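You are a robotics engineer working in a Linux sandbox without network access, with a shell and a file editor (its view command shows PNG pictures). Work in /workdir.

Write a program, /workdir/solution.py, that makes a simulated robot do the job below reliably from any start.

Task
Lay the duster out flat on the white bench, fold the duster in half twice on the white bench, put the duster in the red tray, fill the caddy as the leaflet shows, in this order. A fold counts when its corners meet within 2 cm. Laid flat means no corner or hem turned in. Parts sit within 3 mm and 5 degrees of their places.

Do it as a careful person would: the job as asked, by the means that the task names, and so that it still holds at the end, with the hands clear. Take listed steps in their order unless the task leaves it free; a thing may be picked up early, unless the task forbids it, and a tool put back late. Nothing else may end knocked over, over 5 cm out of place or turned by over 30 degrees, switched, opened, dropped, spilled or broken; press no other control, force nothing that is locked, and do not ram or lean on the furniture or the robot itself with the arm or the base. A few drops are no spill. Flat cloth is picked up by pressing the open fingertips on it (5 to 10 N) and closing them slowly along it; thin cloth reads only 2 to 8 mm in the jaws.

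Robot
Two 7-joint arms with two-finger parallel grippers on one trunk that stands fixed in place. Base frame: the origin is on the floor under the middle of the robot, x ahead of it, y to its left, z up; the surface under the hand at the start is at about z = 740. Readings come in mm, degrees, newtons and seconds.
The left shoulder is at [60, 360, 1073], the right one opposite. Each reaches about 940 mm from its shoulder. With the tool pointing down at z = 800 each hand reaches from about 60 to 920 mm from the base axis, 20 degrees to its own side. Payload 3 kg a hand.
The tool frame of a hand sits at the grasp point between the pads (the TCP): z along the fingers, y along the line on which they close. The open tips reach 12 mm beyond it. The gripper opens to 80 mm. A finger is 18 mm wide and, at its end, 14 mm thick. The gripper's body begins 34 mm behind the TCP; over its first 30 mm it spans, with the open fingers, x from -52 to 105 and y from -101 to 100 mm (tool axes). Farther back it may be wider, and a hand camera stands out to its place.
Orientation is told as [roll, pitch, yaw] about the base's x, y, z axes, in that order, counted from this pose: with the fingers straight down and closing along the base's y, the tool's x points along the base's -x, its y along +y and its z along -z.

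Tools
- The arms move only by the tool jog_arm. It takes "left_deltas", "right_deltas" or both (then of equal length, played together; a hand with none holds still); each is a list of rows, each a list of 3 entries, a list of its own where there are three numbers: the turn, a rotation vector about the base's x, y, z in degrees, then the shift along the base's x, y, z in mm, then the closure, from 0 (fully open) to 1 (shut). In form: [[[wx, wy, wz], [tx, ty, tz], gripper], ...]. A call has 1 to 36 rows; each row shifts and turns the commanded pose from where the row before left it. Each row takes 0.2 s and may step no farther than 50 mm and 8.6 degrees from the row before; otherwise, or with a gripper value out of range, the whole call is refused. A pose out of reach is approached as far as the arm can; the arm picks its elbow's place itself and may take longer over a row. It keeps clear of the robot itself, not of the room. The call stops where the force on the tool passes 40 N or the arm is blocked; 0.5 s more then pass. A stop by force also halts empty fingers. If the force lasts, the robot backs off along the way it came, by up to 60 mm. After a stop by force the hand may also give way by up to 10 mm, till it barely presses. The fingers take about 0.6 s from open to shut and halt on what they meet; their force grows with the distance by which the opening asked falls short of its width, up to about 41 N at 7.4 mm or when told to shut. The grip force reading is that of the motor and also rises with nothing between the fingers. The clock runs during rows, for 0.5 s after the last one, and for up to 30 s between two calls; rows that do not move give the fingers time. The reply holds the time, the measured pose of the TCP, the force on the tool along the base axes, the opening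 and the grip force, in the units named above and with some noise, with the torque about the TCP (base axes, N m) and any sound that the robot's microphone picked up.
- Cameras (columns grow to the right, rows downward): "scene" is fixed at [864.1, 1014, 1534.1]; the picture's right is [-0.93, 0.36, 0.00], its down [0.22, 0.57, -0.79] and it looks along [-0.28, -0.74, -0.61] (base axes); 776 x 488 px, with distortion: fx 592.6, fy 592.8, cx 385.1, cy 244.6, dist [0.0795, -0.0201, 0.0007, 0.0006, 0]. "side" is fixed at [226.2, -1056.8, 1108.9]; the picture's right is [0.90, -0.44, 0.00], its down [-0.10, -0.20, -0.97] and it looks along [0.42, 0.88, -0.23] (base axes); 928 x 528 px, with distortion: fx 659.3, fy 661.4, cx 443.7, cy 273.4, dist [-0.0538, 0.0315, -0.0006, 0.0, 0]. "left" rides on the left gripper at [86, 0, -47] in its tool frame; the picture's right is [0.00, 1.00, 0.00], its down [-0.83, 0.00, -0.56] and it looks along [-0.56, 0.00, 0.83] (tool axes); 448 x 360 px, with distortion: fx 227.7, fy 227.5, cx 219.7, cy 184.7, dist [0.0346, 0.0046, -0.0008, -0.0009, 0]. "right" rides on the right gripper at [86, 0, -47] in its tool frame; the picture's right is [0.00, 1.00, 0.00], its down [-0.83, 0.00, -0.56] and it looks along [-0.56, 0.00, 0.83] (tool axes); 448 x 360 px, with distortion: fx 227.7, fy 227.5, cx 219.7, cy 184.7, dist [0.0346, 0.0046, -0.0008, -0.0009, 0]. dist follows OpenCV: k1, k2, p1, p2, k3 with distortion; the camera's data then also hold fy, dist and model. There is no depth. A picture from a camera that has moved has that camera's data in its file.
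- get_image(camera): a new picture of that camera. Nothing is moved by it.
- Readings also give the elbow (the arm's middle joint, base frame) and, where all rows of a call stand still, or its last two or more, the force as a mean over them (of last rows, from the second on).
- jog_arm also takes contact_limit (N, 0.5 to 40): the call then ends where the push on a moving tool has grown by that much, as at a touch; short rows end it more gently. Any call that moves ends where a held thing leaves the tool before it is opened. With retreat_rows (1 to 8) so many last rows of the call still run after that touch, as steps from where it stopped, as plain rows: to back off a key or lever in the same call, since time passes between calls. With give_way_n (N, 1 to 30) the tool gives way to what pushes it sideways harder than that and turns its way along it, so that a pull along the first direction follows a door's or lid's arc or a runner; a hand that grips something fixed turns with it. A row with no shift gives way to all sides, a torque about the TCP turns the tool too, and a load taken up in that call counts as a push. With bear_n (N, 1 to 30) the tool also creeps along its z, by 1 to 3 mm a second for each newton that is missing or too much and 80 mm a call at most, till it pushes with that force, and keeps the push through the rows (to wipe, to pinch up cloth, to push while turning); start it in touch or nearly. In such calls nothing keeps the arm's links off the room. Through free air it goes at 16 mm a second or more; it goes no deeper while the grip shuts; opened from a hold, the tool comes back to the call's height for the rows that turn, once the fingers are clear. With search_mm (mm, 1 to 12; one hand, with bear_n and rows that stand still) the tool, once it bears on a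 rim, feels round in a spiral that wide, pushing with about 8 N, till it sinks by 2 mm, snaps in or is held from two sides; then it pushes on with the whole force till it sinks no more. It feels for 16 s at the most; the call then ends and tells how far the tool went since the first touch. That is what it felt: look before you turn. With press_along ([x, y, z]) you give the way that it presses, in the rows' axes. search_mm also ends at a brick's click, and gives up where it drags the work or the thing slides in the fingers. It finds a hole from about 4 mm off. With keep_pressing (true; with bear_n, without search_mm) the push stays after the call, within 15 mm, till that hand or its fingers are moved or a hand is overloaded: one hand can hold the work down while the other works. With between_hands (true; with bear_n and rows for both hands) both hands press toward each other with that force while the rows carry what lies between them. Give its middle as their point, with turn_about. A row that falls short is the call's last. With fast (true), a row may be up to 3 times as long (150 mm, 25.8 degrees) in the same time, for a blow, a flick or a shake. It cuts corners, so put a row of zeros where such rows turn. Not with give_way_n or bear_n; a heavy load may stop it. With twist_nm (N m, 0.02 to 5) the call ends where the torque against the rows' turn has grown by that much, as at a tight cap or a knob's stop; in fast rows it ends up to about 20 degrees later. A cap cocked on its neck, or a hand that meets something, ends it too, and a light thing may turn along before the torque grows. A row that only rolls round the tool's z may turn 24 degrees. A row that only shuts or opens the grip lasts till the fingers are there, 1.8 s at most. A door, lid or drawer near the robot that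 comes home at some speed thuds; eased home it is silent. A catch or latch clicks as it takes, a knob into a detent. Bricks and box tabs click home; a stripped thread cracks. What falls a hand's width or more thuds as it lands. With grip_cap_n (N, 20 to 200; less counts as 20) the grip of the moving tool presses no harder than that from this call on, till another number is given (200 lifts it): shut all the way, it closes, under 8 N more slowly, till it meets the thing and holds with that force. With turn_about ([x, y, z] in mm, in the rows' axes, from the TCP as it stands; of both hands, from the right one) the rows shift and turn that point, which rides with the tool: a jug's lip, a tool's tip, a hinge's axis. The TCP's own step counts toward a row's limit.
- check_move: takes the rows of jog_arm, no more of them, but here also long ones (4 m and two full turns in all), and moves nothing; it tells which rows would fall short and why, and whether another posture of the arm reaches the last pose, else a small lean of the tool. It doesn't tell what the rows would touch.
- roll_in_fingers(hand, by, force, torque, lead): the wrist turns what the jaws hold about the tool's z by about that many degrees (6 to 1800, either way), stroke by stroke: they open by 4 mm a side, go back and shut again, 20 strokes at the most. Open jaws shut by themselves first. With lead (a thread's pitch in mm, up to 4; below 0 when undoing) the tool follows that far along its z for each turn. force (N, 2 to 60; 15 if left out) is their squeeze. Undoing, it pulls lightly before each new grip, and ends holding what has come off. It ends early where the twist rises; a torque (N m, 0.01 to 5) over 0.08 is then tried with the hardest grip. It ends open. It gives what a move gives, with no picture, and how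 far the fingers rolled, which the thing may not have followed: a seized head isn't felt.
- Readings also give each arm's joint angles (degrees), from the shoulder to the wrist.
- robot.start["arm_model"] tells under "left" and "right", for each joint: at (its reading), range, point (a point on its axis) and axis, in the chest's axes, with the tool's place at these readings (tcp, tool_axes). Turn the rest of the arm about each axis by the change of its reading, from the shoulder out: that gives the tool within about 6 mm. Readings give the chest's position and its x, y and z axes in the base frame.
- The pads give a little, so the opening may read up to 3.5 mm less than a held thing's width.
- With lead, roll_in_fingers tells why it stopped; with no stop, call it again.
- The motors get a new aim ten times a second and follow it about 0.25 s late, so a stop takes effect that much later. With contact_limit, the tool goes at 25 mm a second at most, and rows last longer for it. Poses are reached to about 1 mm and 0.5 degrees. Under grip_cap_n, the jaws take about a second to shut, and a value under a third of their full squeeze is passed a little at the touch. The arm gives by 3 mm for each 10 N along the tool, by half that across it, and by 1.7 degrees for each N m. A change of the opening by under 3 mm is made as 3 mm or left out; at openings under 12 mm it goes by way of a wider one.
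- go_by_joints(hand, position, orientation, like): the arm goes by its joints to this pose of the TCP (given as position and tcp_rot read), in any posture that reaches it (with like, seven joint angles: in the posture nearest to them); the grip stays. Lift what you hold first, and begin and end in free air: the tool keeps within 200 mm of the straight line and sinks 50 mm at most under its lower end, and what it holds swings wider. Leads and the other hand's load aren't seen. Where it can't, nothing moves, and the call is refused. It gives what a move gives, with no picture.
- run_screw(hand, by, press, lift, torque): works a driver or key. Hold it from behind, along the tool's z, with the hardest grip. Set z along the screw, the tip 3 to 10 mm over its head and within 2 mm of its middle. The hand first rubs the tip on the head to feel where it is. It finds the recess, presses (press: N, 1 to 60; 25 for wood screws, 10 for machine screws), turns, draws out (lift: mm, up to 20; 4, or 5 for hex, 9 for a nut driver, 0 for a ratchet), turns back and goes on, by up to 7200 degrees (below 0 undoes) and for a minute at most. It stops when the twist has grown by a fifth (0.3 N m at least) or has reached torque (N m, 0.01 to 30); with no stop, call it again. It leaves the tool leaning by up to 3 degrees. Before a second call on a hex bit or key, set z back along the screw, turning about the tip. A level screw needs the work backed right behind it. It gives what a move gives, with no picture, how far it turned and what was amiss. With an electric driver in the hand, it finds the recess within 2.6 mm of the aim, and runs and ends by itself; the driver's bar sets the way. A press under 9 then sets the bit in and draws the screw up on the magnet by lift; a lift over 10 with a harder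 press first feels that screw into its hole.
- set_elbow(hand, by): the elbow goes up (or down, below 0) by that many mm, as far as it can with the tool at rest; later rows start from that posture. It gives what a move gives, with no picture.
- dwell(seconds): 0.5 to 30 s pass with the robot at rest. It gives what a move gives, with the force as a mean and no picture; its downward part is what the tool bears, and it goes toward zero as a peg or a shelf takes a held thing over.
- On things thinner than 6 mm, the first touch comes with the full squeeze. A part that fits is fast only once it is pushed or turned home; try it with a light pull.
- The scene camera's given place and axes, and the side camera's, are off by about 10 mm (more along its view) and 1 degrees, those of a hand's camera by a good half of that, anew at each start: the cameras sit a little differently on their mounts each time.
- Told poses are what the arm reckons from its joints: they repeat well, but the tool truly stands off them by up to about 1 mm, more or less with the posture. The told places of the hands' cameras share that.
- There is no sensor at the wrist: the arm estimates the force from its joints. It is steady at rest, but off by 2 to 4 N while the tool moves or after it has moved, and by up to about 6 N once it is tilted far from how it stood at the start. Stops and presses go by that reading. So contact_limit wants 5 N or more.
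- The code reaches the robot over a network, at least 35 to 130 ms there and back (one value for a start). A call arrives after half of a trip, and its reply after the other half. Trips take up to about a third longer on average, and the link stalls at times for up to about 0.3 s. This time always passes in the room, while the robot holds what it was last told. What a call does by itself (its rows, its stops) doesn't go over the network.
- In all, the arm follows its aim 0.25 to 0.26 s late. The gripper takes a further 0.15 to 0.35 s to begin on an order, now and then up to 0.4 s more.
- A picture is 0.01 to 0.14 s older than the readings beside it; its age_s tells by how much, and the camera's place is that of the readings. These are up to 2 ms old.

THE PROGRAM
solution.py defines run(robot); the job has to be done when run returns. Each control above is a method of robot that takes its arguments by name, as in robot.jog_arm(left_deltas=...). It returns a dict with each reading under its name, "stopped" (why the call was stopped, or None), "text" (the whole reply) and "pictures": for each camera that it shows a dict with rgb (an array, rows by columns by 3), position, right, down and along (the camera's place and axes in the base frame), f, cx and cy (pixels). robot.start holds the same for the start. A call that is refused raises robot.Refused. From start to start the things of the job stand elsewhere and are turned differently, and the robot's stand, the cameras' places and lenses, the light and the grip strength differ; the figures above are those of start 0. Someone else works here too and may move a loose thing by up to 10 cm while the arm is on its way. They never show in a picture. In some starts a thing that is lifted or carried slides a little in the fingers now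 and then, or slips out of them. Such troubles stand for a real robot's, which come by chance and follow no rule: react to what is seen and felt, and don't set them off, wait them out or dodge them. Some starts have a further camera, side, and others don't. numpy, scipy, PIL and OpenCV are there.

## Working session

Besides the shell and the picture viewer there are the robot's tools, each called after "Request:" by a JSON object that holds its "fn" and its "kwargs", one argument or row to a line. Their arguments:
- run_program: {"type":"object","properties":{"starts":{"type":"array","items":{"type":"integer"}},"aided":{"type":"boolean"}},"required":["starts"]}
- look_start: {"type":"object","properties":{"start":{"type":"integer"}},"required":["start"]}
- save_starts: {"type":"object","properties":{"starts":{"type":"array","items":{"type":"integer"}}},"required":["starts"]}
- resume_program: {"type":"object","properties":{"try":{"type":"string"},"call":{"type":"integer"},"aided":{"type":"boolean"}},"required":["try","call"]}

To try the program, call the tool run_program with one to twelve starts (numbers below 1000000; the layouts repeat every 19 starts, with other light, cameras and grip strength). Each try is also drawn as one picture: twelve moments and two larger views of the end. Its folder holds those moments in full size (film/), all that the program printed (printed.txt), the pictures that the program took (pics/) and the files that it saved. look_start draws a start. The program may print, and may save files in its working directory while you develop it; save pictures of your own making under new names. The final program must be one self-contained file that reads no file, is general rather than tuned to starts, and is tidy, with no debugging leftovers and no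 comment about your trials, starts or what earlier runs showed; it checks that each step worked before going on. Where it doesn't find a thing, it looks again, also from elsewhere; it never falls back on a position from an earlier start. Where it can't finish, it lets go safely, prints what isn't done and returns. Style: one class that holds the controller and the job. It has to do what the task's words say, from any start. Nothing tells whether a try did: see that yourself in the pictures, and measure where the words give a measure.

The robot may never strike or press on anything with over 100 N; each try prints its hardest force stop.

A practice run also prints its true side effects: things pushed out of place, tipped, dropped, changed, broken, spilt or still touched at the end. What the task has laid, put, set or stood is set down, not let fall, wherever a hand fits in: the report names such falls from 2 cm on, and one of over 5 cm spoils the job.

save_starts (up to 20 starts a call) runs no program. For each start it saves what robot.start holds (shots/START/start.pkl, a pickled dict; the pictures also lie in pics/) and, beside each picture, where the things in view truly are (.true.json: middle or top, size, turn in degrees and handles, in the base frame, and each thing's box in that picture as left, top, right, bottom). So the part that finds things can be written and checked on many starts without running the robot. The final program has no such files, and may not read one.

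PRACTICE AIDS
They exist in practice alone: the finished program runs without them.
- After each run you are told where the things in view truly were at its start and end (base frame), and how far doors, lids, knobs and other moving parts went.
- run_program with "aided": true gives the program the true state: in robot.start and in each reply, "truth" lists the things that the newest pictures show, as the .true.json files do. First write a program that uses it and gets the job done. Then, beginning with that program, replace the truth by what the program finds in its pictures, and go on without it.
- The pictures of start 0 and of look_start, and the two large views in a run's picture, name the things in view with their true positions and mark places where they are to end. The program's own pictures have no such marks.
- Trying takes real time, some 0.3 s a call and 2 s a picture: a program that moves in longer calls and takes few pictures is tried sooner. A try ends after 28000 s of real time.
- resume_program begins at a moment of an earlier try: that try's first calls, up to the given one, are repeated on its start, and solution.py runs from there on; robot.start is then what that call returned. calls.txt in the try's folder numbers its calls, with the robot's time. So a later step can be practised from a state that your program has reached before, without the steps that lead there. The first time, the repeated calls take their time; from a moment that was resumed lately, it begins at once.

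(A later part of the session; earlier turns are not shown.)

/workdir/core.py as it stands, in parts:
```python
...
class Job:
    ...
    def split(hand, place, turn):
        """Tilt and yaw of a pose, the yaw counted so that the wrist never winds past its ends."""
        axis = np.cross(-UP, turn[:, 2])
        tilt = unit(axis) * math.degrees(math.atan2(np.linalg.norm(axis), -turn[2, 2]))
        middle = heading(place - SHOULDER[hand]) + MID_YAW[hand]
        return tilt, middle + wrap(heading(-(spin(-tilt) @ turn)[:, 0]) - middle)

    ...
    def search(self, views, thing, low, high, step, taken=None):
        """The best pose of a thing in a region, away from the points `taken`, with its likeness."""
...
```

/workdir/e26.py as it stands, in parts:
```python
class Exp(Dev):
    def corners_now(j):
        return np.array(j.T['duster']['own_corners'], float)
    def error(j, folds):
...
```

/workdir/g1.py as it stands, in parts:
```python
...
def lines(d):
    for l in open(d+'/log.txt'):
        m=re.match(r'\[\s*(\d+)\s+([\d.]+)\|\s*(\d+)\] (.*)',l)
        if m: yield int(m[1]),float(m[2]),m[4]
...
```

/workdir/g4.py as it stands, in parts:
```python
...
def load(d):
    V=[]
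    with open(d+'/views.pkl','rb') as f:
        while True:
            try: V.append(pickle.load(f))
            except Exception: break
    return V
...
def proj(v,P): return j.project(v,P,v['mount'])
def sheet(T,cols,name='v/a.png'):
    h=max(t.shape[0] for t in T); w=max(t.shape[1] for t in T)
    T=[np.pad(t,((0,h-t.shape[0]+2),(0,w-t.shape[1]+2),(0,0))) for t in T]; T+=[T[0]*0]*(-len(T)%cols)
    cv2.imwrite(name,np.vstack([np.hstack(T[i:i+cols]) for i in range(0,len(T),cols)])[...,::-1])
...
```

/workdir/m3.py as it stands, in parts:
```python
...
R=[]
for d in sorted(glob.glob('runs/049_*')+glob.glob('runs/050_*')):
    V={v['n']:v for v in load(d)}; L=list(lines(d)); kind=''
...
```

View /workdir/v/a.png

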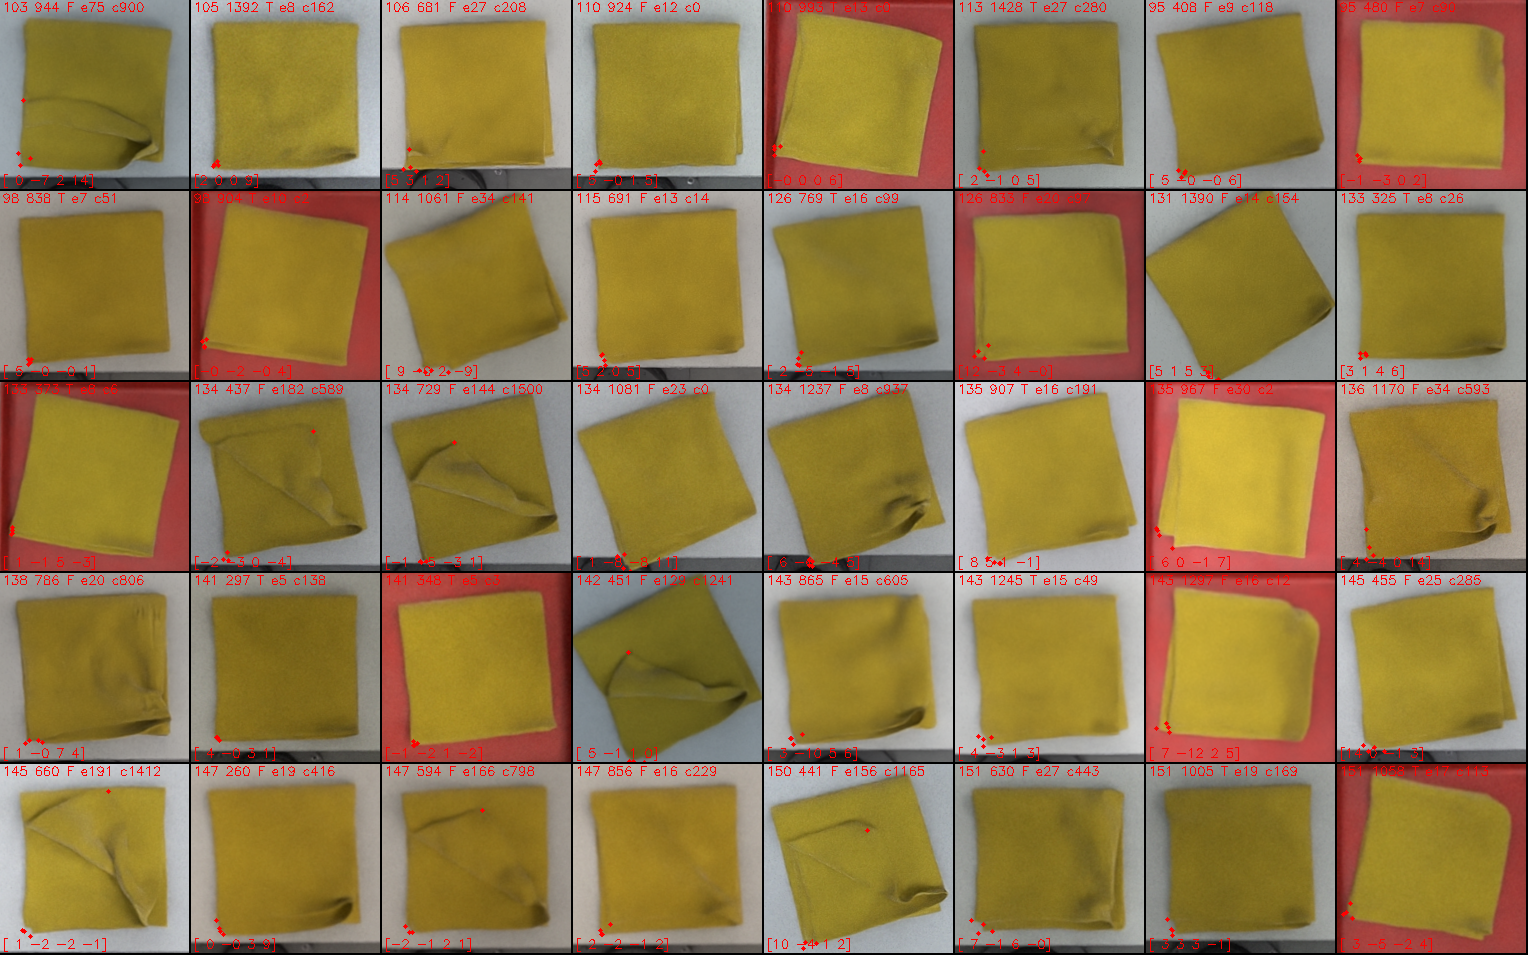

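```bash
cd /workdir && python3 k6.py 050 0 | cut -c1-250; cat > m7.py <<'E'
import re,glob,numpy as np,sys
from g1 import lines
def arr(s): return np.array(eval(s),float)
I=lambda v:'%3d,%3d'%tuple(np.round(v[:2]))
for d in sorted(glob.glob('runs/%s_*'%sys.argv[1])):
    L=list(lines(d)); last=None
    for i,(n,t,s) in enumerate(L):
        if s.startswith('TRUE'): last=arr(re.search(r'TRUE (\[\[.*\]\])',s)[1])
        if s.startswith('FOLDING 1'):
            cor=''; tr=[]; w=''; lay=[]
            for _,_,m in L[i+1:i+70]:
                if m.split()[0] in ('FOLDING','DO','slew','draw_out','set_down'): break
                if m.startswith('corners'): cor=m[8:]
                if m.startswith('LAYER'): lay.append(m.split()[1][0])
                if m.startswith('TRUE'): tr.append(arr(re.search(r'TRUE (\[\[.*\]\])',m)[1]))
            if len(tr)<2: print(d[14:],int(t),'--',lay); continue
            far=np.argsort(-last[:,0])[:2]; near=np.argsort(last[:,0])[:2]
            L1=near[np.argmin(last[near,2])]; L2=near[np.argmax(last[near,2])]
            # mirror partners are neighbours in the corner list
            L4=[k for k in far if (k-L1)%2][0]; L3=[k for k in far if k!=L4][0]
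            u=last[far].mean(0)-last[near].mean(0); u[2]=0; u/=np.linalg.norm(u); R=np.column_stack([u,np.cross([0,0,1],u)])
            f=lambda c:' '.join('%s z%2d'%(I((c[k]-c[L1])@R),c[k,2]-741) for k in (L2,L3,L4))
            c=tr[-1]; D=lambda a,b:np.linalg.norm((c[a]-c[b])[:2])
            print('%s %4d %s | before L2 %s L3-L4 %s | rel %s | end %s | all %d partner %d %s'%(d[14:],t,''.join(lay),I((last[L2]-last[L1])@R),I((last[L3]-last[L4])@R),f(tr[0]),f(c),max(D(a,b) for a in range(4) for b in range(4)),max(D(L1,L2),D(L3,L4),D(L1,L4),D(L2,L3)),cor))
E
python3 m7.py 050
```

```text
133 218. d2 || in  4.4 w2.0 drag   8,  2 aim  27,-15 held   4, 10 rel   4, -4 z12 end   0, -3 z 9 || in  9.2 w2.4 drag   6,  2 aim  28, 18 held  -2, -6 rel  -5,  4 z 5 end  -5,  3 z 3
134 337. d2 || in  4.0 w2.1 drag   9,-11 aim  28,-12 held  -1, 14 rel   5, -4 z10 end  -1, -5 z 5 || in  4.4 w1.9 drag  13,-11 aim  32, 16 held   5, -3 rel  18, 19 z12 end   7, 11 z13
134 631. d2 || in  8.5 w2.5 drag  -5,  1 aim  27,-13 held  -1, -7 rel   2,-12 z 7 end  -1, -7 z 3 || in  8.3 w1.9 drag   2,  3 aim  26, 11 held  -1, -3 rel   3,  3 z 6 end   1,  2 z 8
134 976. d2 || in  6.3 w2.3 drag   9,  3 aim  22,-15 held   3, 10 rel  -5,  0 z22 end -13,  0 z 8 || in  6.6 w1.9 drag   7, -2 aim  27, 10 held  -1,  4 rel   7, 10 z 4 end   5,  9 z 3
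134 1139 d2 || in  5.3 w2.5 drag   4,  0 aim  25,-18 held   4, 14 rel   4, -2 z18 end  -2, -2 z 9 || in  6.9 w2.5 drag   5, -2 aim  28, 15 held   0,  8 rel  10, 20 z12 end   4, 10 z 6
135 200. d2 || in  7.2 w2.1 drag -21, -4 aim  46,-11 held   2,  8 rel  33,  1 z16 end  33,  7 z10 || in  7.4 w1.8 drag   3,  0 aim  26, 20 held   0, -5 rel  15, 12 z 2 end  15, 13 z 2
135 432. d2 || in 12.2 w1.8 drag  10,  4 aim  29,-17 held   1, -7 rel  63,-21 z27 end  67,-17 z19 || in  3.5 w1.8 drag   3,  2 aim  21, 11 held  -1, -3 rel  54, -3 z16 end  58, -3 z 3
135 806. d2 || in  8.3 w1.8 drag  10,  1 aim  23,-21 held  -1, -2 rel  -1,-19 z 7 end  -2,-16 z 4 || in  3.8 w2.4 drag   3,  3 aim  22,  5 held   4, -4 rel  -1, -1 z16 end  -2, -1 z14
136 236. d2 || in  1.9 w2.1 drag   9,  4 aim  29,-15 held  -3,  9 rel  -9,-23 z 4 end -16,-20 z 0 || in  5.8 w1.8 drag   5,  1 aim  23, 19 held   0, -5 rel  11, 11 z 2 end   9, 13 z 2
136 395. d2 || in  5.8 w1.8 drag   9, -2 aim  23,-16 held   1, 22 rel  10,  5 z 7 end  10,  5 z 6 || in  6.5 w1.8 drag  -4, -1 aim  35, 13 held  -2,  0 rel   2, 12 z 2 end   2, 10 z 2
136 732. d2 || in 12.9 w2.4 drag   2, -2 aim  28,-16 held  -3, 12 rel   4, -5 z 8 end -13, -9 z 4 || in  5.7 w1.8 drag   6, -2 aim  27, 16 held  -1, -5 rel  14, 10 z14 end  14,  9 z10
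136 1070 d2 || in  6.2 w2.4 drag   6,-10 aim  27,-16 held   3, 18 rel   2, -2 z15 end   1,  1 z 7 || in  4.6 w2.1 drag  21, -9 aim  27, 19 held   3,  0 rel   6, 24 z17 end  -2, 13 z12
136 1279 d2 || in 13.4 w2.4 drag   5,  1 aim  25,-13 held   0, -6 rel  -1,-10 z 5 end  -3, -6 z 4 || in  6.4 w2.4 drag   6,  0 aim  26, 14 held   0,-10 rel   1, -1 z16 end  -4,  1 z 8
138 684. d2 || in 14.3 w1.8 drag  -8, -2 aim  33,-15 held  -1,  9 rel  13, -4 z 2 end  15, -3 z 2 || in  9.4 w2.1 drag   2, -1 aim  29, 16 held  -1, -5 rel   9,  6 z 5 end  10,  2 z 4
141 192. d2 || in  4.5 w2.1 drag   9,  1 aim  31,-13 held   2, 10 rel   4, -4 z14 end  -3, -2 z 6 || in  5.2 w2.3 drag   6,  1 aim  26, 22 held   5,-13 rel   1,  5 z14 end  -2,  5 z11
142 332. d2 || in 11.7 w2.1 drag   5,  4 aim  25,-13 held   4,  8 rel  26,-11 z25 end   9,  3 z13 || in 12.8 w2.1 drag   2,  3 aim  26, 15 held   2,-13 rel  -4,  5 z15 end -11,  8 z10
142 593. d2 || in 12.3 w1.9 drag  12,  7 aim  30,-13 held   4,  5 rel  15, -6 z13 end   8,  2 z10 || in 11.9 w2.5 drag  10,  6 aim  27, 11 held   2,-10 rel  -1,  5 z16 end  -7,  6 z10
142 1000 d2 || in  8.5 w2.5 drag   0,  1 aim  30,-17 held   4, 16 rel  10, -4 z22 end   1, -3 z16 || in  3.9 w2.5 drag   3,  0 aim  30, 18 held  -1,  2 rel   3, 11 z 2 end   1,  5 z 2
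143 654. d2 || in  7.4 w2.0 drag   5, -3 aim  22,-16 held   1, 13 rel  -1, -2 z 9 end  -8, -4 z 6 || in  5.6 w2.0 drag   3, -4 aim  28, 14 held  -1,  5 rel   5,  7 z 3 end   3,  2 z 2
143 760. d2 || in  6.0 w2.0 drag   4, -4 aim  25,-16 held  -1,  8 rel   1,-11 z 8 end   4, -6 z 5 || in  8.1 w1.2 drag   8, -5 aim  24, 14 held   0,  5 rel  13, 12 z10 end  15,  5 z 3
143 1146 d2 || in  6.1 w2.3 drag   2, -4 aim  26,-12 held   3, 13 rel   1,  0 z15 end  -2,  1 z 6 || in  6.6 w1.2 drag   5, -3 aim  24, 15 held   1,  3 rel   9, 12 z 6 end  10,  6 z10
145 352. d2 || in  5.3 w1.9 drag  18,  9 aim  26,-11 held   4,  1 rel   8,-15 z12 end   0, -5 z13 || in  5.0 w2.2 drag  11, 10 aim  22, 17 held   2,-16 rel  -8,  3 z10 end -12,  7 z 4
145 556. d2 || in  6.4 w1.9 drag  15,  6 aim  28, -7 held   3,  1 rel  15,-11 z13 end   5, -1 z13 || in  4.5 w2.6 drag  20,  6 aim  26, 13 held   1,-15 rel  -5,  2 z14 end  -7,  7 z 5
145 814. d2 || in  7.4 w1.9 drag  12,  4 aim  25,-14 held   5,  3 rel   6,-16 z14 end  -4, -6 z12 || in  2.5 w2.2 drag   5,  2 aim  26, 16 held   3,-11 rel   1,  3 z18 end  -7,  4 z 8
145 1088 d2 || in  6.9 w1.9 drag  12, 11 aim  31,-14 held   4,  1 rel  15,-14 z13 end   6, -4 z11 || in  3.9 w2.6 drag   8, 12 aim  23, 17 held   3,-17 rel  -3,  2 z12 end  -5,  3 z 9
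147 151. d2 || in  5.0 w2.0 drag   7,-14 aim  31, -8 held  -3, 20 rel   7, -2 z 5 end   6, -1 z 3 || in  6.9 w2.5 drag  21,-11 aim  24, 19 held   4, -3 rel  17, 17 z16 end   4,  8 z18
147 485. d2 || in  5.0 w2.3 drag   3, -4 aim  21, -5 held   1,  3 rel  10,  2 z19 end   3,  7 z12 || in  7.4 w2.5 drag   7, -2 aim  28, 16 held   3, -8 rel  19, 13 z23 end   0, 10 z14
147 718. d2 || in  5.3 w2.5 drag  17,  2 aim  23,-14 held  -1, 16 rel   2, -2 z12 end  -7, -9 z 6 || in  8.1 w2.3 drag  -1,  4 aim  28, 10 held   5,-10 rel  15, -1 z18 end   6,  0 z13
150 330. d2 || in  2.8 w1.8 drag   1, -7 aim  23, -9 held  -1,  5 rel   2, -2 z10 end   5, -2 z 7 || in  5.1 w1.8 drag   9, -6 aim  27, 25 held   0,  6 rel   8, 19 z 5 end   4,  6 z 5
150 792. d2 || in 12.3 w2.8 drag   3,-21 aim  25, 11 held  -2,  5 rel -11, 11 z 5 end -21,  7 z 2 || in 10.3 w1.8 drag  29,-17 aim  -2, 36 held   4, 11 rel -25, 35 z 7 end -33, 35 z 0
150 1168 d2 || in 14.6 w2.1 drag  13,  8 aim  25,-26 held  -1,-10 rel   4,-21 z 9 end  -4,-15 z 9 || in 13.7 w2.1 drag   1, 10 aim  26,  5 held   0,-20 rel   2, -9 z11 end   0, -8 z 8
151 373. d2 || in  7.1 w2.4 drag   6,  2 aim  28,-16 held   4,  1 rel  13,-21 z16 end   2,-11 z16 || in  5.1 w2.0 drag   1,  2 aim  25, 16 held   1,-22 rel  14, -4 z 3 end  14, -5 z 3
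151 529. d2 || in 13.1 w2.4 drag   9, 12 aim  32,-23 held   3,  1 rel  22,-20 z13 end  12,-11 z12 || in  9.6 w1.7 drag   5, 13 aim  28, 14 held  -1, -5 rel  16,  2 z 4 end  16,  2 z 4
151 902. d2 || in  6.0 w2.4 drag   0, -2 aim  30, -9 held   1, 12 rel   1,  2 z 8 end   0,  2 z 4 || in  3.7 w2.4 drag   9, -4 aim  28, 11 held   4, -8 rel  14,  6 z18 end   4,  3 z15
133  289 F | before L2   3,  5 L3-L4  -3, -2 | rel   3,  2 z 1   1,  7 z17   7,  7 z20 | end   2,  2 z 1  -4,  7 z10   2,  8 z15 | all 8 partner 8 [[2.6, -2.9], [-2.8, 7.9]] -12
134  406 F | before L2  16, -3 L3-L4  -4, -1 | rel  14, -3 z12  12,  4 z13 127,-128 z19 | end   9,  0 z 4   2,  6 z 5 125,-128 z19 | all 181 partner 181 [[0.0, 0.0], [-6.5, 6.3]] -10
134  695 F | before L2   0,  0 L3-L4  -4, -4 | rel   0,  0 z 8   8,-14 z17 126,-70 z 9 | end   0,  0 z 5   0, -6 z13 126,-70 z10 | all 144 partner 144 [[-1.7, -7.6], [-0.9, -0.7]] -7
134 1044 F | before L2 -16, -2 L3-L4  -1,-10 | rel -16, -2 z 2   1, -8 z 8 -20, -8 z13 | end -16, -2 z 3  -1, -8 z 7 -22, -8 z10 | all 23 partner 23 [[-1.8, -4.8], [-2.7, -2.5]] -1
134 1204 F | before L2  13, -3 L3-L4  -2,  1 | rel   7, -2 z 2  -1, -4 z 9  11,-16 z10 | end   6, -2 z 2  -2, -3 z 6   4, -4 z 7 | all 7 partner 7 [[2.8, -0.8], [0.8, -0.8]] -4
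135  871 F | before L2  -2,  2 L3-L4 -15, -1 | rel  -2,  0 z 9   2,  6 z11   8,  9 z16 | end  -1, -1 z 7   3,  5 z 9   9, 12 z13 | all 16 partner 14 [[-0.4, -11.5], [-16.2, 15.3]] -31
136 459 -- ['F']
136 1134 F | before L2  15,  2 L3-L4   2, -1 | rel  12,  1 z12   3,  7 z18  31,  4 z12 | end  10,  4 z 7  -3,  9 z 9  31,  3 z12 | all 34 partner 34 [[-4.6, -6.7], [-10.6, 11.1]] -20
138  740 F | before L2  -1, 11 L3-L4   2, 17 | rel  -1, 14 z 8   8,  7 z21   9, -7 z21 | end  -2, 15 z 5   1, 10 z11  -2, -5 z13 | all 20 partner 15 [[1.9, -13.9], [4.4, 4.2]] -20
141  260 F | before L2   5,  2 L3-L4  -1,  2 | rel   3,  4 z 2   8,  1 z19  43,-25 z36 | end   3,  3 z 1   1,  1 z13   3,  4 z12 | all 5 partner 5 [[4.1, -1.8], [0.9, 2.0]] -4
142  409 F | before L2  11, 14 L3-L4   4, -9 | rel   7, 12 z 5  13, 12 z12 114,-41 z13 | end   8, 11 z 6   9, 15 z 7 122,-43 z11 | all 129 partner 129 [[11.3, 4.3], [-10.3, 15.5]] -20
142 664 -- ['F']
143  825 F | before L2   0,  0 L3-L4  -5, -4 | rel   0,  0 z 0  -2, -5 z13   6,-10 z13 | end   0,  0 z 0  -6, -3 z 6   0, -1 z 5 | all 14 partner 6 [[-3.4, -1.7], [-0.1, 3.0]] -3
143 1206 F | before L2   5, -9 L3-L4  -1,  1 | rel   1, -9 z 2  -9,  1 z 1   8,  1 z 6 | end   2, -9 z 2  -8,  1 z 1   4,  6 z 1 | all 15 partner 14 [[1.7, -2.4], [1.6, -1.4]] 2
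145  420 F | before L2  -6,-13 L3-L4   6,  4 | rel  -6,-10 z 1   8,  9 z14  -1,  4 z 0 | end  -6,-10 z 2   5, 12 z 6  -3,  8 z 0 | all 25 partner 25 [[4.4, 0.8], [-5.7, 11.7]] -8
145  626 F | before L2  -6, -9 L3-L4   1,  6 | rel  -7, -7 z 4 157,-104 z23   2, -3 z 4 | end  -6, -7 z 4 157,-106 z23   1,  2 z 2 | all 191 partner 191 [[3.6, -1.8], [-4.7, 13.8]] -16
145 876 -- ['F']
145 1160 -- ['F']
147  222 F | before L2   8, -6 L3-L4  -2, -6 | rel   5, -2 z15   3, -2 z17  20,  2 z16 | end   3,  1 z 9  -4, -3 z 8  13,  4 z11 | all 18 partner 18 [[3.3, -5.3], [-2.3, 5.9]] -15
147  560 F | before L2  10,  1 L3-L4   8, -4 | rel   8,  5 z 5   0, -3 z 2 138,-90 z24 | end   8,  5 z 6   1, -3 z 2 139,-91 z23 | all 165 partner 165 [[8.3, -4.2], [3.1, -1.9]] -2
147  782  | before L2   1, -5 L3-L4  -8,  5 | rel   1, -5 z13 321,  0 z 5 328, -5 z 8 | end   0, -6 z13 325, -2 z 6 331, -6 z 7 | all 331 partner 331 
147  819 F | before L2   0, -6 L3-L4  -6,  5 | rel   1, -2 z 8   6,  0 z 8  11,-12 z 8 | end   1, -1 z 5   5,  2 z 5  11,-11 z 7 | all 15 partner 15 [[4.9, 1.4], [1.4, 1.6]] -2
150  403 F | before L2   7, -3 L3-L4   2, -7 | rel   7, -3 z 4   5,-15 z18 112,-107 z19 | end   6, -4 z 3   1,-15 z14 112,-108 z19 | all 155 partner 155 [[1.1, -7.0], [-1.1, -5.0]] -6
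150 1229 -- ['F']
151  590 F | before L2   2,-16 L3-L4 -10,-13 | rel   2,-15 z 3  11, -7 z 2  15,  4 z 7 | end   1,-16 z 3  10, -7 z 2  15,  7 z11 | all 27 partner 17 [[-2.0, -0.1], [-2.2, 6.9]] -6
151  970 F | before L2   3, -3 L3-L4   3, -1 | rel   2,  2 z 5  -5, -1 z 6  15, -4 z18 | end   2,  2 z 3  -5,  0 z 5  13,  5 z13 | all 18 partner 18 [[-2.5, 0.4], [2.1, -4.4]] 1
```

```bash
cd /workdir && sed -n '/def slanted/,/def hem_offset/p' e26.py; cat > m8.py <<'E'
from g4 import *
import collections
T=[]; C=collections.Counter()
for d in sorted(glob.glob('runs/049_*')):
    for v in load(d):
        C[str(v['last'])[:12]]+=1
        if v['last'] and str(v['last']) not in ('pinched','placed'):
            c=np.array(v['truth']['duster']['own_corners'],float); p=proj(v,c); ok=(abs(p[:,0]-220)<120)&(abs(p[:,1]-140)<100)
            if not ok.any(): continue
            m=p[ok].mean(0).astype(int)
            im=np.pad(v['rgb'],((100,100),(100,100),(0,0)))[m[1]+100-45:m[1]+100+35,m[0]+100-60:m[0]+100+60]
            im=cv2.resize(im,None,fx=2.1,fy=2.1,interpolation=cv2.INTER_CUBIC)
            for q in p[ok]: cv2.circle(im,tuple(((q-m+(60,45))*2.1).astype(int)),2,(255,0,0),-1)
            e=np.linalg.norm(c[ok][:,None,:2]-c[ok][:,:2],axis=2).max()
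            cv2.putText(im,'%s %s e%.0f'%(d[14:],v['last'],e),(3,12),0,0.45,(0,0,255),1); T.append((ok.sum(),im))
print(C,len(T)); T=[im for k,im in sorted(T,key=lambda x:-x[0])]; sheet(T[:42],6)
E
python3 m8.py
```

```text
    def slanted(j, corner, outs, tag):
        for out in outs:
            for hand in ('right', 'left'):
                pose = j.aim(at(corner, BENCH + 8), ray(out), 170, 40)
                way = {hand: [j.risen(hand, 900), (at(pose[0], 900), pose[1], 0.0), (pose[0],)]}
                if j.in_range(hand, *pose) and j.wound(hand, *pose) < 150 and j.clearance(*pose, 80, j.skins()) > 10 and j.reachable(way):
                    if hand == 'left': j.move({'right': [j.risen('right', 950), REST['right']]}, fast=True)
                    j.move(way, rest=1, fast=True); j.last = tag; j.picture(hand); j.last = None
                    j.note('slanted', tag, hand, out)
                    if hand == 'left': j.move({'left': [j.risen('left', 950), REST['left']]}, fast=True)
                    return
        j.note('slanted none', tag)
    def neat(j, outline, box, folds, level=0.0):
        seen = super().neat(outline, box, folds, level)
        if not folds: return seen
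        e = j.error(folds); j.note('VERDICT', folds, level, seen, 'true %.0f' % e, 'fumbles', j.fumbles, j.corners_now().astype(int).tolist())
        if seen and folds == 2 and not level:
            j.slanted(box[np.argmax(box @ j.open_side)], (135, 180), 'slant2')
        if seen and folds == 1:
            for corner in box[np.argsort(box @ j.open_side)[-2:]]:
                j.slanted(corner, (180,), 'slant1')
        return seen
    bad = rough = 0
    def hem_offset(j, hand, point, inward):
Counter({'None': 1752, 'slant1': 39, 'pinched': 33, 'placed': 32, 'slant2': 1}) 40
```

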